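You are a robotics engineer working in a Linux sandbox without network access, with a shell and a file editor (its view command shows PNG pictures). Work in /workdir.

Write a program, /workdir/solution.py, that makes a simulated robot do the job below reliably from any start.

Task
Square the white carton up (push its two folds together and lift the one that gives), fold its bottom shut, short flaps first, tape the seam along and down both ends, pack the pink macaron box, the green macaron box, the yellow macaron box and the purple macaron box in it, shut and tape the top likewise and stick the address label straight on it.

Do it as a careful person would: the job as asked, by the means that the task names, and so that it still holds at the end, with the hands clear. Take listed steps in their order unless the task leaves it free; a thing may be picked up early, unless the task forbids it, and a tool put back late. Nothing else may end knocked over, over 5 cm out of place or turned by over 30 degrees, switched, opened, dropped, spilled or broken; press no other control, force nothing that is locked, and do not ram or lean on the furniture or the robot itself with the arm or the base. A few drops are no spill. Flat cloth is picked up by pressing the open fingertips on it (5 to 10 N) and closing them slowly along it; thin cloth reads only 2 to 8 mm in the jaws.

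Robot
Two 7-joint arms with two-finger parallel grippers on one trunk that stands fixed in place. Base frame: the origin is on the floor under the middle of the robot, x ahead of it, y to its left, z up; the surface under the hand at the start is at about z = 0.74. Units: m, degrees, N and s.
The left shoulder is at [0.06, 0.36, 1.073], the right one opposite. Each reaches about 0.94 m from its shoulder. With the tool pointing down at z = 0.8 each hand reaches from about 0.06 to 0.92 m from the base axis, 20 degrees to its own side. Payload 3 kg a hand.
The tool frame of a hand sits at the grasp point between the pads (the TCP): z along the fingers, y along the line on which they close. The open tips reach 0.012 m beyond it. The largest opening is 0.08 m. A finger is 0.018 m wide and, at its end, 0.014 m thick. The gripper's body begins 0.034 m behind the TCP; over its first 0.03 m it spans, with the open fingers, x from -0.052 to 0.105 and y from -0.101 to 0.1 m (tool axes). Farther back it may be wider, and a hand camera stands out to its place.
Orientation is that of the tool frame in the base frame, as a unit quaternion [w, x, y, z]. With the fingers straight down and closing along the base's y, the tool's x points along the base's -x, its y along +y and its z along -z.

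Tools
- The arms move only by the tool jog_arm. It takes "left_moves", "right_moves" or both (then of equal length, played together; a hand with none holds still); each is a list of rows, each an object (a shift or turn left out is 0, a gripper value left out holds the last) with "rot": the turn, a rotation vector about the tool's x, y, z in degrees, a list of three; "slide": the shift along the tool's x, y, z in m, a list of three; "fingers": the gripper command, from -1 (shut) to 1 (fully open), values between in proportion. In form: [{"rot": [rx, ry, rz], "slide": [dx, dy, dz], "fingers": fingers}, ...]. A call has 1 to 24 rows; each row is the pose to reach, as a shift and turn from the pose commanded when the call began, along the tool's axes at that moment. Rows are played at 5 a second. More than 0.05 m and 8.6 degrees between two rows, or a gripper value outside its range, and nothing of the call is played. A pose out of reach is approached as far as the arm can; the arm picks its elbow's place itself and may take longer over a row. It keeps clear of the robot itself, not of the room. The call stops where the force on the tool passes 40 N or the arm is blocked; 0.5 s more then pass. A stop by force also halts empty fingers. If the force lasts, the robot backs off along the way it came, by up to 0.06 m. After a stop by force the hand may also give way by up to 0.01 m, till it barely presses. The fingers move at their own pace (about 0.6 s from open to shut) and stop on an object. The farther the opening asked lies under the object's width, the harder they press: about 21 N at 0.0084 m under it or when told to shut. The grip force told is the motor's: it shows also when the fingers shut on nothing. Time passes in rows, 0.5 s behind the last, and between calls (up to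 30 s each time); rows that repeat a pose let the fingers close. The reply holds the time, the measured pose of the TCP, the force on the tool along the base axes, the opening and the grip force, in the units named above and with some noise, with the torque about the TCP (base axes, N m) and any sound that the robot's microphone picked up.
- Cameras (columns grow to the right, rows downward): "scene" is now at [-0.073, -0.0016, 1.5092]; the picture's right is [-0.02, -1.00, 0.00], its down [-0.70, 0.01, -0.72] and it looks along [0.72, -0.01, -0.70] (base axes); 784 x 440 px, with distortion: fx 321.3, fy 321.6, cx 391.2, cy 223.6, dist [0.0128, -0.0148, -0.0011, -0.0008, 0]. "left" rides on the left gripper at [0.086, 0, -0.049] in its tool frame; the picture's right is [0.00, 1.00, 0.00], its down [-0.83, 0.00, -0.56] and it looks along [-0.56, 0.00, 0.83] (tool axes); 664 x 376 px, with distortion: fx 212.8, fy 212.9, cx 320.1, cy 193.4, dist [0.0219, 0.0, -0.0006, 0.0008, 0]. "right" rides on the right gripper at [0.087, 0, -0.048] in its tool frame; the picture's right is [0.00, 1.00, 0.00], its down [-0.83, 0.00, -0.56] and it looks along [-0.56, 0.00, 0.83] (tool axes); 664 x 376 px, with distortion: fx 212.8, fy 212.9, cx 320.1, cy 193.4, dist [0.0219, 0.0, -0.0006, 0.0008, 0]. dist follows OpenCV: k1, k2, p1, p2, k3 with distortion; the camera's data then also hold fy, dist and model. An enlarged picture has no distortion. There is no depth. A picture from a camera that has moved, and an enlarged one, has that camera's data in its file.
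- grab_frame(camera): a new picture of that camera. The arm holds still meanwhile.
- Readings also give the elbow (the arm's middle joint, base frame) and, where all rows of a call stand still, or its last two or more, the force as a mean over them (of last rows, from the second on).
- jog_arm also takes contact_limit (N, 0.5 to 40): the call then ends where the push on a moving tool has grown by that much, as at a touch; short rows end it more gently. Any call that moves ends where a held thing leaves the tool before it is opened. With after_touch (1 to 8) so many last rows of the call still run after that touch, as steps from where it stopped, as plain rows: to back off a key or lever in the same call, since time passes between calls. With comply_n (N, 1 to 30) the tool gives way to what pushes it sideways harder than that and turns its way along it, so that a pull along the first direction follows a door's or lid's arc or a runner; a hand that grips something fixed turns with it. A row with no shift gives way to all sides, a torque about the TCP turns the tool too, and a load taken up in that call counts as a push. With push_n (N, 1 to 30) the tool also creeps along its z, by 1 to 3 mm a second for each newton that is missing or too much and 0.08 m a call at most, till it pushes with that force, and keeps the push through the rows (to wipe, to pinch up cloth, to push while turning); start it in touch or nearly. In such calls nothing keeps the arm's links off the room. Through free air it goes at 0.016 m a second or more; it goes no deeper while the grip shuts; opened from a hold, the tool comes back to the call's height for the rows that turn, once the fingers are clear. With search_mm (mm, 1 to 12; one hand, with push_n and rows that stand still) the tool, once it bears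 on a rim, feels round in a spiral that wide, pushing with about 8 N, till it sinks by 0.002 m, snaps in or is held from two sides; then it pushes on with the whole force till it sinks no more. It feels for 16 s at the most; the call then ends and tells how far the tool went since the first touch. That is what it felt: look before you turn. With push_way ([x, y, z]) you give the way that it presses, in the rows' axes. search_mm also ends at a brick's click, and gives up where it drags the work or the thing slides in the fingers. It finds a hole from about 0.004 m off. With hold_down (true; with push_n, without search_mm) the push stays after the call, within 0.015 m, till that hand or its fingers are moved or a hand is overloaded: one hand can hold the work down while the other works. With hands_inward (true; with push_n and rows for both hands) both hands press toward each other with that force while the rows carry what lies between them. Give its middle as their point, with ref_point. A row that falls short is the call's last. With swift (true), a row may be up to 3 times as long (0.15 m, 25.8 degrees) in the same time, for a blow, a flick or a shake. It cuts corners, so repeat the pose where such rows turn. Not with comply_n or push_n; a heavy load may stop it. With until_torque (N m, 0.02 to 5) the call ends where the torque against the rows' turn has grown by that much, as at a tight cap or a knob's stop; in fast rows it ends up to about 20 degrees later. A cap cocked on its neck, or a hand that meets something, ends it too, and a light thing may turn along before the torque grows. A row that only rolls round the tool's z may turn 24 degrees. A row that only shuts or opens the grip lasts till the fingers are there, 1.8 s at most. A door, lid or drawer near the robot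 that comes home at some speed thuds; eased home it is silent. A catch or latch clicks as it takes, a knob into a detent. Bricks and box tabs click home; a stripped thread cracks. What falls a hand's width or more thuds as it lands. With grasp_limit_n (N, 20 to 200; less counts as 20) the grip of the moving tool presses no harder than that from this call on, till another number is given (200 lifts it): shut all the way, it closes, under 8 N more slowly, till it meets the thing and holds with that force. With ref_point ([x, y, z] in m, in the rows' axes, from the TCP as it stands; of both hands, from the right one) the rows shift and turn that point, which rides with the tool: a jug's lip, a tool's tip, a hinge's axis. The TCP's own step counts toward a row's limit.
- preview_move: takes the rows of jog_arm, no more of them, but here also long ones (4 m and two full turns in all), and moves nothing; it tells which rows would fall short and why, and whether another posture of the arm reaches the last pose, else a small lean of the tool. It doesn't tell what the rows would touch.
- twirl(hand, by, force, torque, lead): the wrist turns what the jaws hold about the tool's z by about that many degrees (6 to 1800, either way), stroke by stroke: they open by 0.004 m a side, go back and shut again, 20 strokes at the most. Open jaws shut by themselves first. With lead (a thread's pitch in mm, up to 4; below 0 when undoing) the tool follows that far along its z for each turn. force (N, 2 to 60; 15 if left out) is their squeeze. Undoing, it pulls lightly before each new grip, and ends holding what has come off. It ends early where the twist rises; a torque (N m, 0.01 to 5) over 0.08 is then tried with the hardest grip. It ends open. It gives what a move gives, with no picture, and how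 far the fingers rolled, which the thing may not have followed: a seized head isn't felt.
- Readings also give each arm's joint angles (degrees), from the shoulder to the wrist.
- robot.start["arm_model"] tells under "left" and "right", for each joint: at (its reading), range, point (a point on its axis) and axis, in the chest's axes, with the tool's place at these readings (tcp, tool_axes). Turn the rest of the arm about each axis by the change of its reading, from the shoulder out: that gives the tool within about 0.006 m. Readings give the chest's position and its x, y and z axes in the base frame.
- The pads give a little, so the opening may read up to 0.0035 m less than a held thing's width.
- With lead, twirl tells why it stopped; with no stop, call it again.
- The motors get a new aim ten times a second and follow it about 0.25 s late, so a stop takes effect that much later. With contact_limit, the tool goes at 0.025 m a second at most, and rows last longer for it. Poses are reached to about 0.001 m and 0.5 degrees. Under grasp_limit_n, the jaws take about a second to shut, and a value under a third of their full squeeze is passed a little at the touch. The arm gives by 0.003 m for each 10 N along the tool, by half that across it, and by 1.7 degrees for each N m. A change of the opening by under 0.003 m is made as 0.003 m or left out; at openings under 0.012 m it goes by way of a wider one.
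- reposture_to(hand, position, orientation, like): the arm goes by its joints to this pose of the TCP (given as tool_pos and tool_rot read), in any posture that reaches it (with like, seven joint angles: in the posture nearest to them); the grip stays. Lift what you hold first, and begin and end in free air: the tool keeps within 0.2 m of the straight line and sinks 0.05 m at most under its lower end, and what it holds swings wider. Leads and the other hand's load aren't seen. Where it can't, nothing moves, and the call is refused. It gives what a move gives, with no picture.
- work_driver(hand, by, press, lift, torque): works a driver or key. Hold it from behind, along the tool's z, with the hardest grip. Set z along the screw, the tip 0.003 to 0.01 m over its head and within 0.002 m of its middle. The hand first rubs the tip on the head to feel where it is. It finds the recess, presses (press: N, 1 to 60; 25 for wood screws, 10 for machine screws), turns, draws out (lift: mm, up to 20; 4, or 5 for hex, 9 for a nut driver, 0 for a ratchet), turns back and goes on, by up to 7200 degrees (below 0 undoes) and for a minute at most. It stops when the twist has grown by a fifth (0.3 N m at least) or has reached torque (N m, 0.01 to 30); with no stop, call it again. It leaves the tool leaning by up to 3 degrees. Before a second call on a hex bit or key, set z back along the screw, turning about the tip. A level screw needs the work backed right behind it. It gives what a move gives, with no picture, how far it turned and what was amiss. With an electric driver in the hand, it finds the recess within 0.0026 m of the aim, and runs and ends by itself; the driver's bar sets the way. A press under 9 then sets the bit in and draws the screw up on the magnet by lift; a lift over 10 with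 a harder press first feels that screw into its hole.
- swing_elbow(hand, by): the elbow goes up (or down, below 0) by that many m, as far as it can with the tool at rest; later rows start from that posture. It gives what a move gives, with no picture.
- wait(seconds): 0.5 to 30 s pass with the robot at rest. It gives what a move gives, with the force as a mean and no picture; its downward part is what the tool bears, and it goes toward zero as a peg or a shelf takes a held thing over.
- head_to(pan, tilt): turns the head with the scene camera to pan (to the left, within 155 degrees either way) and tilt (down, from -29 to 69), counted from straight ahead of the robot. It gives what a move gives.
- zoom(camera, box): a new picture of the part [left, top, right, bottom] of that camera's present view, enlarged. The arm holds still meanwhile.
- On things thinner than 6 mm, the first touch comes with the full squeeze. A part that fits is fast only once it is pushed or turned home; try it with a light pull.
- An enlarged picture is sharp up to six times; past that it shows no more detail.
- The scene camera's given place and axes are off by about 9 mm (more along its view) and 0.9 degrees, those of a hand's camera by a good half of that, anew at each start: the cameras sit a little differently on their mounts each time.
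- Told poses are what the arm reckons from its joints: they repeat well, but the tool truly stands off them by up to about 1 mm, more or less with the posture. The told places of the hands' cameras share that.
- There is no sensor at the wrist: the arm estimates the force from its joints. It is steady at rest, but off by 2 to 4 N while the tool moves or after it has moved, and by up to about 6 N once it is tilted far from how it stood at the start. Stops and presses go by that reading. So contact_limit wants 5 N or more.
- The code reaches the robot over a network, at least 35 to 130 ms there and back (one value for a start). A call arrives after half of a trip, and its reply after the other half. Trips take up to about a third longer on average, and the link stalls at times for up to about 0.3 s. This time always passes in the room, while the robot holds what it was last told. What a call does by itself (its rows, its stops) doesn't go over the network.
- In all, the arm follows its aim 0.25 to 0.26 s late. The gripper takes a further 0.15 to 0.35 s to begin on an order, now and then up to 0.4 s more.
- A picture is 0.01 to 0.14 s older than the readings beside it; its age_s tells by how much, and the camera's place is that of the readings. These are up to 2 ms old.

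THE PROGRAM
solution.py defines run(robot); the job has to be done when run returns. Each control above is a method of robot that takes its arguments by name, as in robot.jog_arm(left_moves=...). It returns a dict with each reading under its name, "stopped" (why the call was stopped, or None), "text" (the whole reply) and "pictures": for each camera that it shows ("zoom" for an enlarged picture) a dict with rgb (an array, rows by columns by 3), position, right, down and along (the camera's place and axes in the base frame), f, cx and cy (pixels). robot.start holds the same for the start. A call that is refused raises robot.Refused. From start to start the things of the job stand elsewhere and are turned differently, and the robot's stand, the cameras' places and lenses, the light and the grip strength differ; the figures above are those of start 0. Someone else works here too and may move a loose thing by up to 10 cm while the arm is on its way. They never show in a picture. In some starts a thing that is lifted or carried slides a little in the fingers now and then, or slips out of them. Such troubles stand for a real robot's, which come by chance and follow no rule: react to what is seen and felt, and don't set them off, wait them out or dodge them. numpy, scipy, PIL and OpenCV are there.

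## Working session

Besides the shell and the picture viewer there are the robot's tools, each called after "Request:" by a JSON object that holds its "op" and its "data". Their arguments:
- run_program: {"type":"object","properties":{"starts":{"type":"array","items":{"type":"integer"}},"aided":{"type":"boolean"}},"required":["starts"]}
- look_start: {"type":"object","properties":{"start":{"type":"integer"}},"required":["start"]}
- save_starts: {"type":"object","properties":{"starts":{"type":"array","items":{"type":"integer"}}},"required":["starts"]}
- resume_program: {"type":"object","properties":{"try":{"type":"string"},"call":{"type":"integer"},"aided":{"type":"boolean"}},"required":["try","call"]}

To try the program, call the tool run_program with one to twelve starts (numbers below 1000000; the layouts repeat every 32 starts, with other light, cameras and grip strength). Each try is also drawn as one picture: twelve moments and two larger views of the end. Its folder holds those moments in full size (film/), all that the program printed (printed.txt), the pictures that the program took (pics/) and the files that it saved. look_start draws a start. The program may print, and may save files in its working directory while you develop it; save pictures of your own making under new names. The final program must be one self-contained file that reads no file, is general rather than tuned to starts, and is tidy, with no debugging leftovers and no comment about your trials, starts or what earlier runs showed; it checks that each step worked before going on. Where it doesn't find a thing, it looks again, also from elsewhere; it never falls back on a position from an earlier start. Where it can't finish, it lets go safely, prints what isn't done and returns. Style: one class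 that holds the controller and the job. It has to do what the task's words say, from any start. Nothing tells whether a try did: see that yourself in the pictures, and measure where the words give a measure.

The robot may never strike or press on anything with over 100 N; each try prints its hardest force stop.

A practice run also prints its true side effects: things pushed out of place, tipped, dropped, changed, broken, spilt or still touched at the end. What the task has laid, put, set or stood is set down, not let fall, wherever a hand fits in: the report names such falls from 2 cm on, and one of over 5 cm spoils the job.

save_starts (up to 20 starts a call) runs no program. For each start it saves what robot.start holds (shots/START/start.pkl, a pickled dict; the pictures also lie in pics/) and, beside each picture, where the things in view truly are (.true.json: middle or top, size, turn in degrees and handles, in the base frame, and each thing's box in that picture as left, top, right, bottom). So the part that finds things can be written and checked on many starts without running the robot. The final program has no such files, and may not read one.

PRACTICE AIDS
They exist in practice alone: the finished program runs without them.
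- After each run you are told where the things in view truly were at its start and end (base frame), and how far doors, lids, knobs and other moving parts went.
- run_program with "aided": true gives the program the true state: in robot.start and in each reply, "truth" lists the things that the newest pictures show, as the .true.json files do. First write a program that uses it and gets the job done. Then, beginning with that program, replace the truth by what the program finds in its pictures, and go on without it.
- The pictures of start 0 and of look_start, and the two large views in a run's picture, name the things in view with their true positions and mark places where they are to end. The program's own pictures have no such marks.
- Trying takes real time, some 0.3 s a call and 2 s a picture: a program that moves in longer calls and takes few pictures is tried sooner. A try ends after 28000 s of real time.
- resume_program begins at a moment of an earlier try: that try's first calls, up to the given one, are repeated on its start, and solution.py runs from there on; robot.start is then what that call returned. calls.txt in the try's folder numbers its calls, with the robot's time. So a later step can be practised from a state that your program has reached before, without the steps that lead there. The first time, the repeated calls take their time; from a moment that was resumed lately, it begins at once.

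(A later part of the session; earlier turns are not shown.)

```bash
cd /workdir/dev && cat dbg.py off.py vw.py t51.py t52.py
```

```text
# ======================================================================= development only
import inspect, os, pickle, time, traceback
np.set_printoptions(precision=4, suppress=True, linewidth=200)
T0 = time.time()
EDGES = [.5, .45, .4, .5, .5, .5, .45, .45, .45, .4, .45, .45, .4, .5, .4, .45, .5, .5, .45, .5, .35, .45, .45, .45, .45, .5, .5, .45, .5, .55, .45, .45]
BACKS = [.976, .896, .804, .944, .892, .98, .9, .916, .92, .844, .82, .896, .852, .944, .84, .876, .918, .988, .846, .948, .746, .846, .9, .9, .936, .9, .948, .916, .952, 1.0, .852, .908]
NAMES = dict({b: b + ' macaron box' for b in BOXES}, gun='red tape gun', label='address label')
def log(*a):
    with open('log.txt', 'a') as f: f.write(' '.join(str(x) for x in a) + '\n')
def start_no(): return int(re.search(r'_start(\d+)', os.getcwd()).group(1))
def block(c, half, z0, z1):
    return np.array([c + vec(i * half[0], j * half[1], z) for i in (-1, 1) for j in (-1, 1) for z in (z0, z1)])
SIDES = [-.59, -.54, -.59, -.59, -.54, -.59, -.59, -.64, -.69, -.69, -.54, -.69, -.59, -.57, -.64, -.585, -.534, -.538, -.538, -.69, -.642, -.538, -.538, -.59, -.59, -.69, -.59, -.638, -.59, -.69, -.542, -.638]
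class Logged(Packer):
    def __init__(s, robot):
        s.n = 0; s.truth = {}; s.fresh = {}; s.np = 0; s.stage = ''
        s.note(robot.start)
        if RESUME:
            robot.start.setdefault('pictures', {})
        super().__init__(robot)
        if RESUME:
            s.__dict__.update(pickle.loads(RESUME[start_no()]))
            for c, m in s.mounts.items(): m.setdefault('cast', vec(.03, -.07))
            log('resumed at', s.stage, s.n)
    def note(s, rep):
        if rep.get('truth'): s.fresh = {t['name']: t for t in rep['truth']}; s.truth.update(s.fresh)
    def where(s):
        st = [f'{f.function}:{f.lineno}' for f in inspect.stack(0)[2:9] if f.function not in ('move', 'move_one', 'move_both', 'call', 'set_fingers', 'run', 'go', 'picture', '<listcomp>', 'views_of')]
        return '<'.join(st[:2])
    def call(s, control, **k):
        s.n += 1
        rep = super().call(control, **k); s.note(rep)
        if control not in ('zoom', 'grab_frame'):
            open('full.txt', 'a').write('#%d %s\n%s\n' % (s.n, s.where(), rep['text']))
            hands = [h for h in HANDS if h + '_moves' in k or k.get('hand') == h] or HANDS
            out = ['#%d t%.0f %s %s' % (s.n, s.readings['time'], s.where(), '' if control == 'jog_arm' else control)]
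            for h in HANDS:
                F = s.force(h)
                if h in hands: out.append('%s%s F%s o%.0f' % (h[0].upper(), np.round(s.measured(h)[0] * 1000).astype(int), np.round(F).astype(int), s.opening(h) * 1000))
                elif np.linalg.norm(F) > 6: out.append('%s F%s' % (h[0], np.round(F).astype(int)))
            if s.held and s.held['name'] == 'gun': out.append('T%s' % np.round(s.readings['right_torque'], 1)); out.append(s.gun_truth())
            out += re.findall(r'heard:.*', rep['text'])
            if rep['stopped']: out.append('STOP ' + rep['stopped'][:110]); open('stops.txt', 'a').write('#%d %s\n' % (s.n, rep['text']))
            for b in BOXES:
                t = s.fresh.get(NAMES[b])
                for h in HANDS:
                    if t and .03 < s.opening(h) < .06 and np.linalg.norm(t['centre'] - s.measured(h)[0]) < .06: out.append('%s%s t%.0f' % (b, np.round(s.measured(h)[1].T @ (t['centre'] - s.measured(h)[0]) * 1000).astype(int), t['tilt']))
            log(re.sub(r'\[ +', '[', re.sub(' +', ' ', ' '.join(out))), '|', s.ct())
        return rep
    def note_arrival(s, hand, position, axes):
        ok = super().note_arrival(hand, position, axes); lag = s.measured(hand)[0] - position
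        if np.linalg.norm(lag) > .003 + .0004 * np.linalg.norm(s.force(hand)): log('  LAG', hand, np.round(lag * 1000), 'F%.0f' % np.linalg.norm(s.force(hand)), 'resync' * (s.aim[hand][0] is not position))
        return ok
    def gun_truth(s):
        t = s.fresh.get('red tape gun')
        if not t: return ''
        p, M = s.measured(RIGHT)
        return 'g%.0f gun%s t%s' % (s.readings['right_gripper_force'], np.round((M.T @ (vec(*t['centre']) - p) - s.held['pose'][0]) * 1000).astype(int), t.get('tilt'))
    def ct(s):
        out = []
        for n, t in s.fresh.items():
            if n == 'white carton inside': out.append('in%s y%.0f' % (np.round(vec(*t.get('top', t.get('centre'))) * 1000).astype(int), t['yaw']))
            elif n.startswith('white carton ') and abs(t['now']) > 2.5: out.append(''.join(w[0] for w in n.split()[2:]) + '%.0f' % t['now'])
        return ' '.join(sorted(out))
    def picture(s, camera, points=None):
        v = super().picture(camera, points); s.np += 1
        os.makedirs('views', exist_ok=True)
        d = dict(v, tones=None, corrections=dict(s.corrections), held=s.held, rgb=cv2.imencode('.png', v['rgb'])[1], truth=dict(s.truth), fresh=dict(s.fresh), where=s.where(), stage=s.stage, n=s.n, tag=getattr(s, 'tag', ''),
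                 hands={h: (*s.measured(h), s.opening(h)) for h in HANDS}, guess=(s.centre, s.yaw, s.rim), mounts=s.mounts, things=dict(s.things))
        pickle.dump(d, open('views/%03d_%s.pkl' % (s.n, camera), 'wb'))
        return v
    KEEP = 'n truth things table_edge table_back table_side centre yaw rim held corrections mounts stage unpacked gun_home fallen'.split()
    def save(s, name):
        s.stage = name
        pickle.dump({k: getattr(s, k) for k in s.KEEP if hasattr(s, k)}, open('state_%s.pkl' % name, 'wb'))
        log('=== stage', name, 'after call', s.n, 't=%.0f wall=%.0f' % (s.readings['time'], time.time() - T0))
    def steps(s):
        def wrapped(i, f):
            def go():
                s.save(str(i))
                try: f()
                except Exception: log(traceback.format_exc()[-700:]); raise
                if i == LAST: s.save(str(i + 1))
            return go
        first = int(s.stage) if s.stage else 0
        return [(n, wrapped(i, f)) for i, (n, f) in enumerate(super().steps())][first:LAST + 1]
    def true_thing(s, name):
        T = s.truth
        if name == 'flat':
            i = T['white carton inside']; a = heading(i['yaw'])
            if 'white carton' in s.fresh: c = vec(*T['white carton']['centre']) + a * .08
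            else: c = vec(*i['top']) + np.cross(Z, a) * .05 + a * .08
            return c * [1, 1, 0], wrap(i['yaw'] + 90, 180)
        t = T[NAMES[name]]
        return vec(*t['centre']) * [1, 1, 0], wrap(t['yaw'] + 90, 180) if name == 'label' else t['yaw']
    def true_carton(s):
        T = s.fresh; i = T['white carton inside']; a = heading(i['yaw']); p = vec(*i['top']) * [1, 1, 0]
        th = [T[k]['now'] if 'back' not in k else 180 - T[k]['now'] for k in ('white carton left wall', 'white carton right wall', 'white carton back wall') if k in T]
        th = th[0] if th else 90
        m = np.cross(Z, a) * (1 if s.rim == RIM_BOTTOM_UP else -1)
        if 'white carton' in T: m = np.cross(Z, a) * np.sign(np.cross(Z, a) @ (p - T['white carton']['centre']))
        return p + .08 * (a * cos(th) + m * (sin(th) - 1)), wrap(i['yaw'] - 20, 180) + 20, th
    def err(s, name):
        try:
            if name != 'flat' and NAMES[name] not in s.fresh: return 'no truth'
            c, y = s.true_thing(name); e = s.things[name]
            return 'err %s %.0f' % (np.round((e[0] - c)[:2] * 1000).astype(int), wrap(e[1] - y, 180))
        except KeyError: return 'no truth'
    def locate(s, *a, **k):
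        r = super().locate(*a, **k); s.shares = getattr(s, 'shares', [])[-3:] + [r]; return r
    def look_for(s, name, *a):
        r = super().look_for(name, *a); s.shares[-1] = r; t = s.fresh.get(NAMES.get(name))
        if name in s.fallen and r[1] > .2: log('   fallen', name, np.round(r[0], 3), '%.2f' % r[1], t and (t['centre'], t['yaw'], t['tilt']))
        return r
    def sight(s, name, cameras, least):
        s.tag = 'sight ' + name; old = s.things[name]; ok = super().sight(name, cameras, least)
        log('  sight', name, cameras, ok, '%.2f' % s.shares[-1][1], 'moved', np.round((s.things[name][0] - old[0])[:2] * 1000).astype(int), s.err(name)); return ok
    def scan_table(s, names):
        s.tag = 'scan'; N = list(names); super().scan_table(names); s.fresh = dict(s.truth)
        log('  scan', ' | '.join('%s %s %.0f %s' % (n, np.round(s.things[n][0][:2], 3), s.things[n][1], s.err(n)) for n in N), 'edge', s.table_edge, s.table_back, s.table_side)
    def calibrate(s, least):
        s.tag = 'calib'; ok = super().calibrate(least); log('  casts', [m['cast'].round(2).tolist() for m in s.mounts.values()])
        log('  calib', ok, (np.array(list(s.corrections.values())) * ([1000] * 3 + [1] * 3)).round(1).tolist()); return ok
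    def find_carton(s, short, long):
        s.tag = 'carton %d %d' % (short, long); old = s.centre, s.yaw; ok = super().find_carton(short, long)
        st, sh = max(s.shares[-2:], key=lambda f: f[1])
        try: c, yaw, th = s.true_carton(); e = 'err %s %.1f' % (np.round((st[:2] - c[:2]) * 1000).astype(int), wrap(st[2] - yaw, 180))
        except KeyError: e = ''
        log('  carton', ok, '%.2f' % sh, np.round(st[3:]).astype(int), 'moved', np.round((s.centre - old[0])[:2] * 1000).astype(int), round(s.yaw - old[1]), e)
        return ok
    def seen_in_fingers(s):
        s.tag = 'held ' + s.held['name']; st, sh = super().seen_in_fingers()
        log('  held', np.round(st[[2, 4]] * [1000, 1], 1), '%.2f' % sh); return st, sh
    def colour_share(s, views, colour, points):
        r = super().colour_share(views, colour, points); len(points) != 100 and log('  share', colour, '%.3f' % r); return r
    def plan_gun_draw(s): r = super().plan_gun_draw(); log('  DRAW gun', np.round(r[0], 3), r[1], 'home', np.round(s.gun_home[0], 3)); return r
    def right_gun(s): log('  RIGHT gun', s.tail_grip()[::2], 'home', np.round(s.gun_home[0], 3)); super().right_gun()
    def views_of(s, centre, reach, *a):
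        if reach == (0.1, 0.1): s.tag = 'label in hand'
        return super().views_of(centre, reach, *a)
    def find_stripe(s, views, place, slope):
        r = super().find_stripe(views, place, slope); st, sh = s.shares[-1]; t = s.fresh.get('address label')
        log('  stripe', r, '%.2f' % sh, np.round((st[:2] - place[:2]) * 1000), t and (t['centre'], wrap(t['yaw'] + 90 - s.yaw, 180), t['tilt'])); return r
def run(robot):
    CLASS(robot).run()
"""offline perception harness"""
import sys,glob,time,pickle,os,vw
exec(''.join(open('/workdir/dev/'+f).read() for f in ('head.py','geo.py','ctl.py','see.py','find.py','job.py')))
np.set_printoptions(precision=2,suppress=True,linewidth=200)
NAMES = dict({b: b + ' macaron box' for b in BOXES}, gun='red tape gun', label='address label')
import functools
@functools.cache
def cast_of(run,camera):
    fs=sorted(glob.glob(f'/workdir/runs/{run}/views/*_{camera}.pkl'))
    if fs: v=vw.load(fs[0]); return v['mounts'][camera].get('cast',colour_cast(v['rgb']))
    return colour_cast(cv2.imread(glob.glob(f'/workdir/runs/{run}/pics/'+{'scene':'003_scene','left':'006_zoom','right':'007_zoom'}[camera]+'.png')[0])[...,::-1])
def packer():
    P=Packer.__new__(Packer); P.corrections={c:np.zeros(6) for c in CAMERAS}; P.things={}; return P
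def views(run,pat='*'):
    out=[]
    for f in sorted(glob.glob(f'/workdir/runs/{run}/views/{pat}.pkl')):
        v=vw.load(f); v['tones']=tones(v['rgb'],cast_of(run,v['camera'])); out.append(v)
    return out
def true_state(v,name):
    T=v['truth']
    if name=='flat':
        a=heading(T['white carton inside']['yaw']); c=vec(*T['white carton']['centre'])+a*.08 if 'white carton' in v['fresh'] else vec(*T['white carton inside']['top'])+np.cross(Z,a)*.05+a*.08
        yaw=T['white carton inside']['yaw']
        if 'white carton back wall' in v['fresh']: d=vec(*v['fresh']['white carton back wall']['axis']); yaw=azimuth(d)+90
        return vec(c[0],c[1],wrap(yaw+90,180))
    t=T[NAMES[name]]; return vec(*t['centre'][:2],wrap(t['yaw']+90,180) if name=='label' else t['yaw'])
def overlay(P,v,solid,colour,reach=.003,k=2):
    im=cv2.resize(v['rgb'],None,fx=k,fy=k,interpolation=cv2.INTER_CUBIC); m=P.match_edges(solid,colour,v,reach)
    if m:
        px=P.project(v,on_blocks(solid,m['owners'],m['spots'])); r=P.misfits(solid,m)
        for p,w,e in zip(px,m['weights'],r): cv2.circle(im,tuple(int(x) for x in (p+.5)*k),2,(0,255,0) if w>.5 and abs(e)<.001 else (255,0,255) if w>.5 else (0,0,255),-1)
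    return im
RUNS=('025_start0','025_start2','025_start7','025_start10','025_start12','025_start13','026_start1','026_start4')
def cal(r):
    P=packer(); P.corrections=pickle.load(open('/tmp/cal_%s.pkl'%r.split('_')[1],'rb')); return P
ALL=sorted(set(x.split('/')[-2] for x in glob.glob('/workdir/runs/02[5-9]_start*/views')+glob.glob('/workdir/runs/0[3-9]*_start*/views')))
def tagged(r,*tags): return [v for v in (vw.load(f) for f in sorted(glob.glob(f'/workdir/runs/{r}/views/*.pkl'))) if any(v['tag'].startswith(t) for t in tags) and v.update(tones=tones(v['rgb'])) is None]
def true_carton(v):
    T = v['fresh']; i = T['white carton inside']; a = heading(i['yaw']); p = vec(*i['top']) * [1, 1, 0]
    th = [T[k]['now'] if 'back' not in k else 180 - T[k]['now'] for k in ('white carton left wall', 'white carton right wall', 'white carton back wall') if k in T]
    th = th[0] if th else 90
    m = np.cross(Z, a) * (1 if v['guess'][2] == RIM_BOTTOM_UP else -1)
    if 'white carton' in T: m = np.cross(Z, a) * np.sign(np.cross(Z, a) @ (p - T['white carton']['centre']))
    return vec(*(p + .08 * (a * cos(th) + m * (sin(th) - 1)))[:2], wrap(i['yaw'] - 20, 180) + 20, th)
def groups(V):
    G=[]
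    for v in V:
        if G and v['n']==G[-1][-1]['n']+1: G[-1].append(v)
        else: G.append([v])
    return G
import json
def raw(run,n,camera):
    f=glob.glob(f'/workdir/runs/{run}/pics/{n:03d}_zoom.png')[0]; j=json.load(open(f[:-3]+'json')); rgb=cv2.imread(f)[...,::-1].copy()
    return dict({k:np.array(x) if isinstance(x,list) else x for k,x in j.items()},rgb=rgb,camera=camera,tones=tones(rgb,cast_of(run,camera)))
def raw_calib(run,ns=(5,6,7,9,10,13,14,16,17),first=4):
    P=packer(); P.fallen={}; v=raw(run,first,'scene'); st,sh=P.locate(LOOKS['flat'],[v],vec(.65,0,0),(.12,.12)); print('first',st,sh)
    V=[raw(run,n,c) for n,c in zip(ns,['scene']+['left','right']*4)]
    def model(state): P.corrections=dict(zip(CAMERAS,state[3:].reshape(3,6))); return flat_solid(state)
    spread=np.concatenate([(0.05,0.05,10),np.repeat([0.007,0.7,0.004,0.4,0.004,0.4],3)])
    st,sh=P.fit(model,'white',vec(*st[:3],*np.zeros(18)),spread,V,(0.025,0.015,0.008,0.004,0.002,0.002)); print('calib',st[:3],sh,(st[3:].reshape(3,6)*([1000]*3+[1]*3)).round(1).tolist())
    return P,V,st
#!/usr/bin/env python3
"""vw.py cols width glob... -> pics/m.png montage of views"""
import sys,glob,pickle,cv2,numpy as np,os
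def load(f):
    d=pickle.load(open(f,'rb')); d['rgb']=cv2.imdecode(d['rgb'],1); d['file']=f; return d
def montage(ims,cols,w,labels=None,out='/workdir/pics/m.png'):
    h=int(w*.62); M=np.zeros((h*((len(ims)+cols-1)//cols),w*cols,3),np.uint8)
    for k,im in enumerate(ims):
        s=min(w/im.shape[1],h/im.shape[0]); im=cv2.resize(im,None,fx=s,fy=s,interpolation=cv2.INTER_AREA)[:h,:w].copy()
        if labels: cv2.putText(im,labels[k],(3,12),0,.4,(255,255,0),1)
        M[k//cols*h:k//cols*h+im.shape[0],k%cols*w:k%cols*w+im.shape[1]]=im
    cv2.imwrite(out,M[...,::-1])
if __name__=='__main__':
    fs=[f for g in sys.argv[3:] for f in sorted(glob.glob('/workdir/runs/'+g.replace(':','/views/')+'*.pkl'))]
    V=[load(f) for f in fs]
    montage([v['rgb'] for v in V],int(sys.argv[1]),int(sys.argv[2]),[v['file'].split('/')[-3][4:]+' '+os.path.basename(v['file'])[:-4]+' '+v['tag'] for v in V])
    print([(os.path.basename(v['file'])[:-4],v['rgb'].shape[:2]) for v in V][:12])
exec(open('off.py').read())
def show(P,V,guess,reach,t):
    t0=time.time(); L=[]
    orig=P.colour_share
    def cs(*a): r=orig(*a); L.append(round(float(r),2)); return r
    P.colour_share=cs; ol=P.locate; S=[]
    def lo(*a): r=ol(*a); S.append((int(r[0][2]),round(float(r[1]),2))); return r
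    P.locate=lo
    st,sh=P.look_for_fallen_gun(V,guess,reach); del P.colour_share,P.locate
    print([(v.get('n'),v['camera'][0]) for v in V],'tilt',t['tilt'],'->',st[5],'%.2f'%sh,'err',np.round((st[:2]-t['centre'][:2])*1000),round(wrap(st[2]-t['yaw'])),S,L,'%.1fs'%(time.time()-t0))
for r,G in (('047_start210',[[179],[181,184],[187,190],[193,196],[199]]),('047_start215',[[120],[122,125],[128,131],[134,137]]),('047_start217',[[436],[438]]),('047_start214',[[171],[379]])):
    print(r)
    for g in G:
        V=[views(r,'%03d_*'%n)[0] for n in g]; P=packer(); P.corrections=V[0]['corrections']; t=V[0]['truth']['red tape gun']
        if len(g)==1: show(P,V,V[0]['things']['gun'][0],(.12,.12),t)
        else: show(P,V,vec(.68,-.16,0),(.25,.17),t)
exec(open('off.py').read())
ims=[];labs=[];ALLV=[]
for r in sorted(x.split('/')[-1] for x in glob.glob('/workdir/runs/049_start*'))+['047_start209','047_start217','047_start198','047_start210','047_start215']:
    seen=set()
    for f in sorted(glob.glob(f'/workdir/runs/{r}/views/*_scene.pkl')):
        v=vw.load(f); t=v['truth'].get('red tape gun')
        if v['tag']=='sight gun' and t and 'red tape gun' in v['fresh'] and v['n']>60 and (k:=(round(t['centre'][0],2),round(t['centre'][1],2),t['yaw']//5)) not in seen:
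            seen.add(k); v['tones']=tones(v['rgb'],cast_of(r,'scene')); v['t']=t; v['run']=r; ALLV.append(v)
pickle.dump(ALLV,open('/tmp/gunviews.pkl','wb'))
print(len(ALLV),[(v['run'][-3:],int(v['t']['yaw']),v['t']['tilt']) for v in ALLV])
for v in [v for v in ALLV if v['t']['tilt']>170][::3][:12]:
    P=packer(); P.corrections=v['corrections']; t=v['t']; st=vec(*t['centre'][:2],t['yaw'])
    im=overlay(P,v,overturned_gun_solid(st),'red',k=1); c=P.project(v,vec(*t['centre'])).astype(int); w=int(v['f']*.19/np.linalg.norm(v['position']-t['centre']))
    im=np.pad(im,((w,w),(w,w),(0,0)))[c[1]+w//3:c[1]+2*w-w//3,c[0]:c[0]+2*w]; ims.append(im); labs.append(f"{v['run'][4:]} {v['n']} {t['yaw']}")
vw.montage(ims,4,440,labs)
```

```bash
cd /workdir/runs/049_start266 && grep -A14 '^#39 ' full.txt | cut -c1-400; grep -A12 '^#38 ' full.txt | cut -c1-300; cd /workdir/dev && ./vw.py 3 560 049_start266:023 049_start266:037 049_start266:042 049_start266:049 049_start266:056 049_start266:101
```

```text
#39 take_box:1584<carry_box:1598
time: 68.2
left_tool_pos: [0.5403, 0.2798, 1.1297]
left_tool_rot: [0.061, 0.703, 0.706, -0.06]
left_contact_force: [1.2, -2.9, 0.1]
left_torque: [0.41, 0.16, -0.17]
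left_opening: 0.08
left_gripper_force: 0.0
left_joint angles: [8.4, -13.4, -2.1, 125.2, 10.0, 67.2, -87.2]
left_elbow: [0.0682, 0.362, 1.399]
right_tool_pos: [0.8413, -0.0259, 0.8226]
right_tool_rot: [0.09, -0.679, 0.686, -0.248]
right_contact_force: [-1.1, 1.5, 2.7]
right_torque: [-0.27, 0.35, -0.24]
right_opening: 0.08
#38 take_box:1583<carry_box:1598
time: 66.9
left_tool_pos: [0.5402, 0.2798, 1.1297]
left_tool_rot: [0.061, 0.703, 0.706, -0.06]
left_contact_force: [1.0, -2.6, 0.6]
left_torque: [0.43, 0.08, -0.16]
left_opening: 0.08
left_gripper_force: 0.0
left_joint angles: [8.4, -13.4, -2.1, 125.3, 10.0, 67.2, -87.2]
left_elbow: [0.067, 0.3621, 1.3999]
right_tool_pos: [0.8423, -0.027, 0.8251]
right_tool_rot: [0.092, -0.678, 0.685, -0.25]
right_contact_force: [-0.7, 1.2, 1.4]
[('023_scene', (443, 784)), ('037_right', (377, 664)), ('042_scene', (443, 784)), ('049_scene', (443, 784)), ('056_scene', (443, 784)), ('101_scene', (443, 784))]
```

View /workdir/pics/m.png

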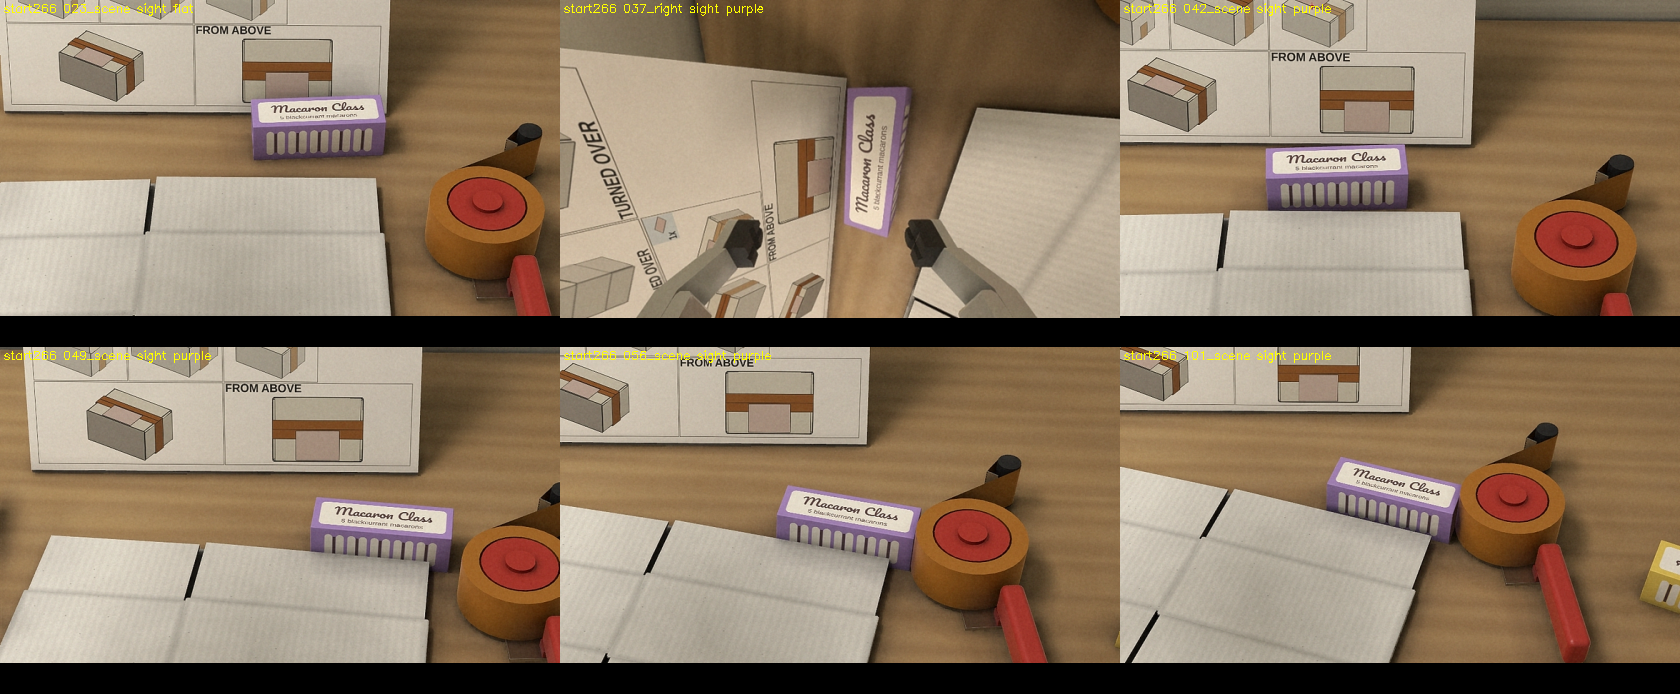

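```bash
cd /workdir/runs && for s in 257 265 268; do echo "=========== $s"; awk '/INJECT/{p=1} p' 049_start$s/log.txt | grep -E 'INJECT|RETRIEVED|DRAW|RIGHT gun|fallen gun|STOP|Error|held' | cut -c1-200 | head -44; done
```

```text
=========== 257
INJECT 1 put_down 0.65
   fallen gun [ 0.698 -0.221 29.135] 0.89 ([0.696, -0.219, 0.769], 29.0, 0)
  DRAW gun [-0.034  0.02   0.   ] (-90, 0) home [ 0.664 -0.2    0.769]
   fallen gun [ 0.697 -0.22  29.222  0.     0.     0.   ] 0.77 ([0.696, -0.219, 0.769], 29.0, 0)
#130 t264 draw_gun:1425<retrieve_gun:1443 R[738 -217 806] F[-1 0 0] o12 STOP stopped in row 3 (right hand): the force on the tool changed by as much as was asked; the commanded pose now l | bbf53 bw92
   fallen gun [ 0.664 -0.201 29.058] 0.92 ([0.662, -0.199, 0.769], 29.0, 0)
RETRIEVED in 21 s
  held [-0.6  0.3] 0.91
#148 t300 use_gun:1278<use_gun:1997 l F[-1 0 6] R[686 -206 1098] F[2 -1 -9] o22 T[0. 0.2 -0.1] g41 gun[-1 0 0] t81 STOP stopped in row 16 (right hand): the arm was blocked; the commanded pose is now t
    raise RuntimeError(trouble)
RuntimeError: stopped in row 16 (right hand): the arm was blocked; the commanded pose is now the measured one
#150 t306 let_go:1811<<module>:74 R[595 -274 1173] F[2 0 -9] o22 T[0.3 0.2 0.1] g41 gun[-1 1 -1] t81 STOP stopped in row 6 (right hand): the arm was blocked (hand on something outside); the commanded 
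  held [-0.5  0.1] 0.90
INJECT 2 put_down 0.26
=========== 265
INJECT 1 put_down 0.78
   fallen gun [  0.576  -0.406  19.397   0.      0.    180.   ] 0.62 ([0.576, -0.401, 0.767], 22.0, 176)
  DRAW gun [0.032 0.097 0.   ] (-90, 0) home [ 0.608 -0.31   0.769]
   fallen gun [  0.576  -0.401  21.923   0.      0.    180.   ] 0.56 ([0.576, -0.401, 0.767], 22.0, 176)
#131 t268 draw_gun:1425<retrieve_gun:1443 R[604 -372 811] F[-1 2 2] o12 STOP stopped in row 3 (right hand): the force on the tool changed by as much as was asked; the commanded pose now l | bbf53 bw92
   fallen gun [  0.605  -0.316  20.734   0.      0.    180.   ] 0.67 ([0.604, -0.312, 0.767], 23.0, 176)
  RIGHT gun (0, array([-159.2663,   10.9584])) home [ 0.608 -0.31   0.769]
   fallen gun [  0.612  -0.308  22.297   0.      0.    180.   ] 0.84 ([0.604, -0.312, 0.767], 23.0, 176)
  held [ 9.  -2.4] 0.54
#145 t313 swing_gun:1385<unless_dropped:803 R[718 -307 1016] F[1 2 -5] o22 T[-0.4 -0.1 0.1] g20 gun[92 -34 123] t76 STOP stopped in row 2 (right hand): the force on the tool changed by as much as was 
   fallen gun [ 0.608 -0.309 11.084] 0.92 ([0.606, -0.309, 0.769], 11.0, 0)
RETRIEVED in 78 s
  held [-0.  -0.8] 0.96
#173 t369 use_gun:1280<use_gun:1997 l F[0 1 6] R[713 -66 1157] F[-3 2 -1] o0 T[0.4 0.1 -0.5] heard: thud STOP stopped in row 7 (right hand): the held thing left the tool; the commanded pose is now the
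   fallen gun [  0.744   0.037 250.178   0.      0.     90.   ] 0.46 None
   fallen gun [  0.749   0.035 251.913   0.      0.     90.   ] 0.51 None
  DRAW gun [-0.02  -0.365  0.   ] (-45, 0) home [ 0.608 -0.31   0.769]
   fallen gun [  0.748   0.036 251.324   0.      0.     90.   ] 0.42 ([0.765, 0.032, 0.769], -109.0, 0)
#191 t423 draw_gun:1425<retrieve_gun:1443 R[737 3 806] F[0 2 -2] o12 STOP stopped in row 3 (right hand): the force on the tool changed by as much as was asked; the commanded pose now l | bw92 fbf68 in
   fallen gun [  0.727  -0.327 252.75    0.      0.     90.   ] 0.45 None
   fallen gun [  0.727  -0.327 252.75    0.      0.     90.   ] 0.45 None
  DRAW gun [-0.119  0.017  0.   ] (-90, 0) home [ 0.608 -0.31   0.769]
   fallen gun [  0.726  -0.327 252.751   0.      0.     90.   ] 0.33 ([0.744, -0.33, 0.769], -107.0, 0)
#214 t494 draw_gun:1425<retrieve_gun:1443 R[716 -363 810] F[-1 1 0] o12 STOP stopped in row 3 (right hand): the force on the tool changed by as much as was asked; the commanded pose now l | bbf53 bw92
   fallen gun [  0.609  -0.31  252.944   0.      0.     90.   ] 0.37 None
   fallen gun [  0.609  -0.31  252.871   0.      0.     90.   ] 0.37 None
   fallen gun [  0.609  -0.31  253.434   0.      0.     90.   ] 0.42 None
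   fallen gun [  0.609  -0.31  253.458   0.      0.     90.   ] 0.42 None
   fallen gun [  0.609  -0.31  253.968   0.      0.     90.   ] 0.25 None
   fallen gun [  0.609  -0.31  253.982   0.      0.     90.   ] 0.25 None
  DRAW gun [-0.08  0.06  0.  ] (-90, 0) home [ 0.608 -0.31   0.769]
   fallen gun [  0.608  -0.31  252.75    0.      0.     90.   ] 0.32 ([0.626, -0.313, 0.769], -107.0, 0)
#241 t577 draw_gun:1425<retrieve_gun:1443 R[597 -344 810] F[0 1 0] o12 STOP stopped in row 3 (right hand): the force on the tool changed by as much as was asked; the commanded pose now l | bw92 fbf58 
   fallen gun [  0.552  -0.377 154.28    0.      0.     90.   ] 0.25 ([0.558, -0.259, 0.769], -118.0, 0)
   fallen gun [  0.541  -0.252 241.706   0.      0.     90.   ] 0.40 ([0.558, -0.259, 0.769], -118.0, 0)
   fallen gun [ 0.532 -0.335 28.182  0.     0.    90.   ] 0.26 ([0.558, -0.259, 0.769], -118.0, 0)
   fallen gun [  0.542  -0.252 242.318   0.      0.     90.   ] 0.34 ([0.558, -0.259, 0.769], -118.0, 0)
   fallen gun [ 0.561 -0.337 65.604  0.     0.    90.   ] 0.32 ([0.558, -0.259, 0.769], -118.0, 0)
   fallen gun [  0.542  -0.253 242.303   0.      0.     90.   ] 0.27 ([0.558, -0.259, 0.769], -118.0, 0)
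  DRAW gun [ 0.087 -0.057  0.   ] (-90, 0) home [ 0.608 -0.31   0.769]
   fallen gun [  0.541  -0.253 242.072   0.      0.     90.   ] 0.36 ([0.558, -0.259, 0.769], -118.0, 0)
#268 t656 draw_gun:1425<retrieve_gun:1443 R[525 -286 810] F[0 -1 0] o12 STOP stopped in row 3 (right hand): the force on the tool changed by as much as was asked; the commanded pose now l | bw92 fbf63
   fallen gun [  0.641  -0.316 244.219   0.      0.      0.   ] 0.70 ([0.643, -0.315, 0.769], -116.0, 0)
  RIGHT gun (0, array([-115.781 ,   10.9584])) home [ 0.608 -0.31   0.769]
=========== 268
INJECT 1 use_gun 0.68
   fallen gun [  0.586  -0.33  189.352   0.      0.      0.   ] 0.80 ([0.589, -0.33, 0.769], -170.0, 0)
   fallen gun [  0.586  -0.33  189.352   0.      0.      0.   ] 0.80 ([0.589, -0.33, 0.769], -170.0, 0)
  RIGHT gun (np.float64(5.684341886080802e-17), array([   9.352 , -182.3606])) home [ 0.609 -0.248  0.769]
   fallen gun [  0.587  -0.328 189.368   0.      0.      0.   ] 0.94 ([0.589, -0.33, 0.769], -170.0, 0)
  held [ -1.3 -17.9] 0.62
#135 t303 swing_gun:1385<unless_dropped:803 R[717 -269 1019] F[0 2 -3] o22 T[-0.2 0.1 -0.2] g19 gun[174 1 130] t69 STOP stopped in row 2 (right hand): the force on the tool changed by as much as was a
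   fallen gun [ 0.615 -0.247 -2.946] 0.99 ([0.614, -0.246, 0.769], -2.0, 0)
RETRIEVED in 77 s
  held [ 0.2 -1.6] 0.93
  held [-0.1 -3. ] 0.91
INJECT 2 use_gun 0.43
   fallen gun [  0.495  -0.159 223.734   0.      0.    180.   ] 0.59 ([0.515, -0.186, 0.769], -133.0, 0)
  DRAW gun [ 0.134 -0.09   0.   ] (-90, 0) home [ 0.609 -0.248  0.769]
   fallen gun [  0.512  -0.187 225.874   0.      0.      0.   ] 0.80 ([0.515, -0.186, 0.769], -133.0, 0)
#172 t387 draw_gun:1425<retrieve_gun:1443 R[475 -200 810] F[1 0 0] o12 STOP stopped in row 3 (right hand): the force on the tool changed by as much as was asked; the commanded pose now l | bbf53 bw92 
   fallen gun [  0.644  -0.274 229.751   0.      0.      0.   ] 0.94 ([0.648, -0.272, 0.769], -130.0, 0)
  DRAW gun [0.025 0.026 0.   ] (-90, 0) home [ 0.609 -0.248  0.769]
   fallen gun [  0.645  -0.274 229.714   0.      0.      0.   ] 0.83 ([0.648, -0.272, 0.769], -130.0, 0)
#181 t410 draw_gun:1425<retrieve_gun:1443 R[609 -291 810] F[1 2 0] o12 STOP stopped in row 3 (right hand): the force on the tool changed by as much as was asked; the commanded pose now l | bbf53 bw92 
   fallen gun [  0.669  -0.249 229.67    0.      0.      0.   ] 0.94 ([0.672, -0.247, 0.769], -130.0, 0)
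  RIGHT gun (np.float64(0.0008294031534362475), array([-130.3297,   -2.3606])) home [ 0.609 -0.248  0.769]
   fallen gun [  0.669  -0.249 229.636   0.      0.      0.   ] 0.94 ([0.672, -0.247, 0.769], -130.0, 0)
  RIGHT gun (np.float64(0.0007160147780465535), array([-130.3635,   -2.3606])) home [ 0.609 -0.248  0.769]
   fallen gun [  0.669  -0.249 229.63    0.      0.      0.   ] 0.94 ([0.672, -0.247, 0.769], -130.0, 0)
  RIGHT gun (np.float64(0.000726468792715259), array([-130.3699,   -2.3606])) home [ 0.609 -0.248  0.769]
   fallen gun [  0.669  -0.249 229.624   0.      0.      0.   ] 0.94 ([0.672, -0.247, 0.769], -130.0, 0)
  RIGHT gun (np.float64(0.0007617482331157884), array([-130.3755,   -2.3606])) home [ 0.609 -0.248  0.769]
   fallen gun [  0.669  -0.249 229.683   0.      0.      0.   ] 0.94 ([0.672, -0.247, 0.769], -130.0, 0)
  RIGHT gun (np.float64(0.0007410090853007655), array([-130.317 ,   -2.3606])) home [ 0.609 -0.248  0.769]
   fallen gun [  0.669  -0.249 229.636   0.      0.      0.   ] 0.94 ([0.672, -0.247, 0.769], -130.0, 0)
  RIGHT gun (np.float64(0.0008384414709783836), array([-130.3638,   -2.3606])) home [ 0.609 -0.248  0.769]
   fallen gun [  0.669  -0.249 229.668   0.      0.      0.   ] 0.94 ([0.672, -0.247, 0.769], -130.0, 0)
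  RIGHT gun (np.float64(0.00073696127204541), array([-130.3323,   -2.3606])) home [ 0.609 -0.248  0.769]
    t0 = s.readings['time']; super().retrieve_gun(); log('RETRIEVED in %.0f s' % (s.readings['time'] - t0))
    raise RuntimeError(trouble)
RuntimeError: the tape gun lies where it cannot be taken up
```

```bash
cd /workdir/runs && for s in 269 273 252 285; do echo "=========== $s"; awk '/INJECT/{p=1} p' 049_start$s/log.txt | grep -E 'INJECT|RETRIEVED|DRAW|RIGHT gun|fallen gun|STOP|Error:|held' | grep -v 'draw_gun:1425' | sed 's/  */ /g; s/np.float64//; s/0\. 0\. //' | cut -c1-150 | uniq | head -26; done; grep -B3 -A3 '^#148' 049_start257/log.txt | cut -c1-260; grep -A22 '^#148' 049_start257/full.txt | tail -9 | cut -c1-600
```

```text
=========== 269
INJECT 1 put_down 0.31
 fallen gun [ 0.732 -0.202 -111.823 90. ] 0.50 ([0.713, -0.2, 0.767], -113.0, 176)
 DRAW gun [-0.137 -0.07 0. ] (-90, 0) home [ 0.715 -0.252 0.769]
 fallen gun [ 0.732 -0.202 247.764 90. ] 0.43 ([0.713, -0.2, 0.767], -113.0, 176)
 fallen gun [ 0.612 -0.255 -115.961 180. ] 0.66 ([0.61, -0.253, 0.767], -117.0, 176)
 DRAW gun [ 0.023 -0.036 0. ] (-90, 0) home [ 0.715 -0.252 0.769]
 fallen gun [ 0.626 -0.262 243.939 90. ] 0.51 ([0.61, -0.253, 0.767], -117.0, 176)
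 fallen gun [ 0.634 -0.282 244.091 180. ] 0.68 ([0.633, -0.28, 0.767], -117.0, 176)
 RIGHT gun (0, array([-115.9088, -177.8008])) home [ 0.715 -0.252 0.769]
 fallen gun [ 0.634 -0.282 244.001 180. ] 0.66 ([0.633, -0.28, 0.767], -117.0, 176)
 RIGHT gun (0, array([-115.9988, -177.8008])) home [ 0.715 -0.252 0.769]
 fallen gun [ 0.634 -0.282 -115.993 180. ] 0.66 ([0.633, -0.28, 0.767], -117.0, 176)
 RIGHT gun (0, array([-115.9932, -177.8008])) home [ 0.715 -0.252 0.769]
 fallen gun [ 0.634 -0.282 244.028 180. ] 0.68 ([0.633, -0.28, 0.767], -117.0, 176)
 RIGHT gun (0, array([-115.9722, -177.8008])) home [ 0.715 -0.252 0.769]
 fallen gun [ 0.634 -0.282 -115.946 180. ] 0.66 ([0.633, -0.28, 0.767], -117.0, 176)
 RIGHT gun (0, array([-115.946 , -177.8008])) home [ 0.715 -0.252 0.769]
 fallen gun [ 0.634 -0.282 244.016 180. ] 0.68 ([0.633, -0.28, 0.767], -117.0, 176)
 RIGHT gun ((5.684341886080802e-17), array([-115.9837, -177.8008])) home [ 0.715 -0.252 0.769]
 fallen gun [ 0.634 -0.282 244.013 180. ] 0.66 ([0.633, -0.28, 0.767], -117.0, 176)
 RIGHT gun (0, array([-115.9867, -177.8008])) home [ 0.715 -0.252 0.769]
 t0 = s.readings['time']; super().retrieve_gun(); log('RETRIEVED in %.0f s' % (s.readings['time'] - t0))
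RuntimeError: the tape gun lies where it cannot be taken up
=========== 273
INJECT 1 put_down 0.21
 fallen gun [ 0.682 -0.315 177.488 90. ] 0.43 ([0.681, -0.301, 0.767], 179.0, 176)
 fallen gun [ 0.682 -0.316 177.644 90. ] 0.44 ([0.681, -0.301, 0.767], 179.0, 176)
 fallen gun [ 0.681 -0.317 178.117 90. ] 0.44 ([0.681, -0.301, 0.767], 179.0, 176)
 fallen gun [ 0.681 -0.317 178.219 90. ] 0.44 ([0.681, -0.301, 0.767], 179.0, 176)
 fallen gun [ 0.681 -0.319 179.257 90. ] 0.42 ([0.681, -0.301, 0.767], 179.0, 176)
 fallen gun [ 0.681 -0.319 179.17 90. ] 0.42 ([0.681, -0.301, 0.767], 179.0, 176)
 DRAW gun [-0.008 0.175 0. ] (-90, 0) home [ 0.673 -0.182 0.769]
 fallen gun [ 0.681 -0.318 178.793 90. ] 0.46 ([0.681, -0.301, 0.767], 179.0, 176)
#146 t326 draw_gun:1426<retrieve_gun:1443 R[644 -293 810] F[-3 0 0] o12 STOP stopped in row 6 (right hand): the force on the tool passed its limit at 
 fallen gun [ 0.696 -0.273 162.009 90. ] 0.27 ([0.688, -0.295, 0.767], 178.0, 176)
 fallen gun [ 0.689 -0.31 176.374 90. ] 0.41 ([0.688, -0.295, 0.767], 178.0, 176)
 fallen gun [ 0.688 -0.312 177.306 90. ] 0.40 ([0.688, -0.295, 0.767], 178.0, 176)
 fallen gun [ 0.688 -0.31 176.744 90. ] 0.49 ([0.688, -0.295, 0.767], 178.0, 176)
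 fallen gun [ 0.698 -0.311 176.928 90. ] 0.48 ([0.688, -0.295, 0.767], 178.0, 176)
 DRAW gun [-0.014 0.149 0. ] (-90, 0) home [ 0.673 -0.182 0.769]
 fallen gun [ 0.687 -0.313 177.999 90. ] 0.46 ([0.688, -0.295, 0.767], 178.0, 176)
 fallen gun [ 0.702 -0.268 158.15 90. ] 0.32 ([0.693, -0.29, 0.767], 175.0, 176)
 DRAW gun [-0.009 0.106 0. ] (-90, 0) home [ 0.673 -0.182 0.769]
 fallen gun [ 0.691 -0.307 174.525 90. ] 0.32 ([0.693, -0.29, 0.767], 175.0, 176)
 fallen gun [ 0.693 -0.207 164.037 180. ] 0.57 ([0.692, -0.205, 0.767], 164.0, 176)
 RIGHT gun ((5.684341886080802e-17), array([-15.9629, 3.2203])) home [ 0.673 -0.182 0.769]
 fallen gun [ 0.693 -0.207 163.981 180. ] 0.58 ([0.692, -0.205, 0.767], 164.0, 176)
 RIGHT gun ((5.684341886080802e-17), array([-16.019 , 3.2203])) home [ 0.673 -0.182 0.769]
 fallen gun [ 0.693 -0.207 164.004 180. ] 0.60 ([0.692, -0.205, 0.767], 164.0, 176)
 RIGHT gun ((5.684341886080802e-17), array([-15.996 , 3.2203])) home [ 0.673 -0.182 0.769]
=========== 252
INJECT 1 use_gun 0.78
 fallen gun [ 0.586 -0.263 145.255 90. ] 0.44 ([0.596, -0.249, 0.767], 147.0, 176)
 fallen gun [ 0.604 -0.279 145.695 90. ] 0.24 ([0.596, -0.249, 0.767], 147.0, 176)
 fallen gun [ 0.588 -0.263 147.05 90. ] 0.39 ([0.596, -0.249, 0.767], 147.0, 176)
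 fallen gun [ 0.588 -0.264 145.874 90. ] 0.43 ([0.596, -0.249, 0.767], 147.0, 176)
 DRAW gun [0.129 0.032 0. ] (-90, 0) home [ 0.715 -0.251 0.769]
 fallen gun [ 0.594 -0.268 145.553 90. ] 0.34 ([0.596, -0.249, 0.767], 147.0, 176)
 fallen gun [ 0.728 -0.214 144.676 180. ] 0.62 ([0.727, -0.213, 0.767], 146.0, 176)
 RIGHT gun (0, array([-35.3241, 1.8007])) home [ 0.715 -0.251 0.769]
 fallen gun [ 0.728 -0.214 144.667 180. ] 0.62 ([0.727, -0.213, 0.767], 146.0, 176)
 RIGHT gun (0, array([-35.3333, 1.8007])) home [ 0.715 -0.251 0.769]
 fallen gun [ 0.728 -0.214 144.729 180. ] 0.64 ([0.727, -0.213, 0.767], 146.0, 176)
 RIGHT gun (0, array([-35.2707, 1.8007])) home [ 0.715 -0.251 0.769]
 fallen gun [ 0.728 -0.214 144.672 180. ] 0.61 ([0.727, -0.213, 0.767], 146.0, 176)
 RIGHT gun ((5.684341886080802e-17), array([-35.328 , 1.8007])) home [ 0.715 -0.251 0.769]
 fallen gun [ 0.728 -0.214 144.651 180. ] 0.62 ([0.727, -0.213, 0.767], 146.0, 176)
 RIGHT gun ((5.684341886080802e-17), array([-35.3488, 1.8007])) home [ 0.715 -0.251 0.769]
 fallen gun [ 0.728 -0.214 144.681 180. ] 0.62 ([0.727, -0.213, 0.767], 146.0, 176)
 RIGHT gun (0, array([-35.319 , 1.8007])) home [ 0.715 -0.251 0.769]
 fallen gun [ 0.728 -0.214 144.654 180. ] 0.60 ([0.727, -0.213, 0.767], 146.0, 176)
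 RIGHT gun (0, array([-35.3464, 1.8007])) home [ 0.715 -0.251 0.769]
 fallen gun [ 0.728 -0.214 144.748 180. ] 0.63 ([0.727, -0.213, 0.767], 146.0, 176)
 RIGHT gun (0, array([-35.2523, 1.8007])) home [ 0.715 -0.251 0.769]
 t0 = s.readings['time']; super().retrieve_gun(); log('RETRIEVED in %.0f s' % (s.readings['time'] - t0))
RuntimeError: the tape gun lies where it cannot be taken up
=========== 285
INJECT 1 lift_gun 0.76
 fallen gun [ 0.697 -0.179 6.015 90. ] 0.52 ([0.699, -0.194, 0.767], 6.0, 176)
 fallen gun [ 0.698 -0.18 5.151 90. ] 0.54 ([0.699, -0.194, 0.767], 6.0, 176)
 DRAW gun [ 0.085 -0.183 0. ] (-90, 0) home [ 0.782 -0.323 0.769]
 fallen gun [ 0.698 -0.197 5.36 180. ] 0.58 ([0.699, -0.194, 0.767], 6.0, 176)
 fallen gun [ 0.715 -0.215 5.013 180. ] 0.72 ([0.703, -0.213, 0.767], 6.0, 176)
 DRAW gun [ 0.067 -0.108 0. ] (-90, 0) home [ 0.782 -0.323 0.769]
 fallen gun [ 0.702 -0.216 5.107 180. ] 0.58 ([0.703, -0.213, 0.767], 6.0, 176)
 fallen gun [ 0.766 -0.293 -3.584 180. ] 0.73 ([0.751, -0.29, 0.767], -3.0, 176)
 RIGHT gun (0, array([-183.5843, 1.1424])) home [ 0.782 -0.323 0.769]
 fallen gun [ 0.767 -0.291 -3.658 180. ] 0.65 ([0.751, -0.29, 0.767], -3.0, 176)
 held [11.2 18.8] 0.33
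#167 t385 swing_gun:1385<unless_dropped:803 R[890 -339 1012] F[-1 1 0] o22 T[-0.1 -0. 0.2] g22 gun[57 -34 90] t97 STOP stopped in row 2 (right hand): 
RuntimeError: these things are not to be seen: gun
  held [-0.6  0.3] 0.91
#146 t293 lift_gun:1156<use_gun:1276 l F[-3 -2 11] R[659 -242 828] F[0 -1 -6] o22 T[-0.1 0.3 -0.1] g41 gun[-1 1 0] t30 | bbf90 bw92 fbf90 in[558  12 926] y168 lbf90 rbf90 rw88
#147 t296 lift_gun:1157<use_gun:1276 l F[-3 -2 11] R[667 -257 998] F[-1 -1 -6] o22 T[-0.1 0.3 -0.1] g41 gun[-1 1 -1] t46 | bbf90 bw92 fbf90 in[558  12 926] y168 lbf90 rbf90 rw88
#148 t300 use_gun:1278<use_gun:1997 l F[-1 0 6] R[686 -206 1098] F[2 -1 -9] o22 T[0. 0.2 -0.1] g41 gun[-1 0 0] t81 STOP stopped in row 16 (right hand): the arm was blocked; the commanded pose is now the measured one | bbf87 bw92 fbf87 in[558  11 926] y168 lbf9
  LAG right [-15. -32. -72.] F9 resync
, 0.07, 10, -0.15), speed=0.125, spin=38, gently=True)
    ~~~~~~~~~~~~~^^^^^^^^^^^^^^^^^^^^^^^^^^^^^^^^^^^^^^^^^^^^^^^^^^^^^^^^^^^^^^^^^^^^^^^^^^^^^^^^^^^^^
right_opening: 0.0219
right_gripper_force: 40.7
right_joint angles: [-15.9, 42.9, 14.5, 78.3, 69.7, 112.2, 30.6]
right_elbow: [0.329, -0.415, 1.2501]
right joints allow a turn about the tool's z of: [90.0, -240.0]
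the right forearm leant on something, up to 41 N
chest position: [-0.0001, -0.0005, 1.0731]
chest axes: [[1.0, 0.0, 0.0001], [0.0, 1.0, 0.0002], [-0.0001, -0.0002, 1.0]]
head pan, tilt: [0.0, 46.9]
```

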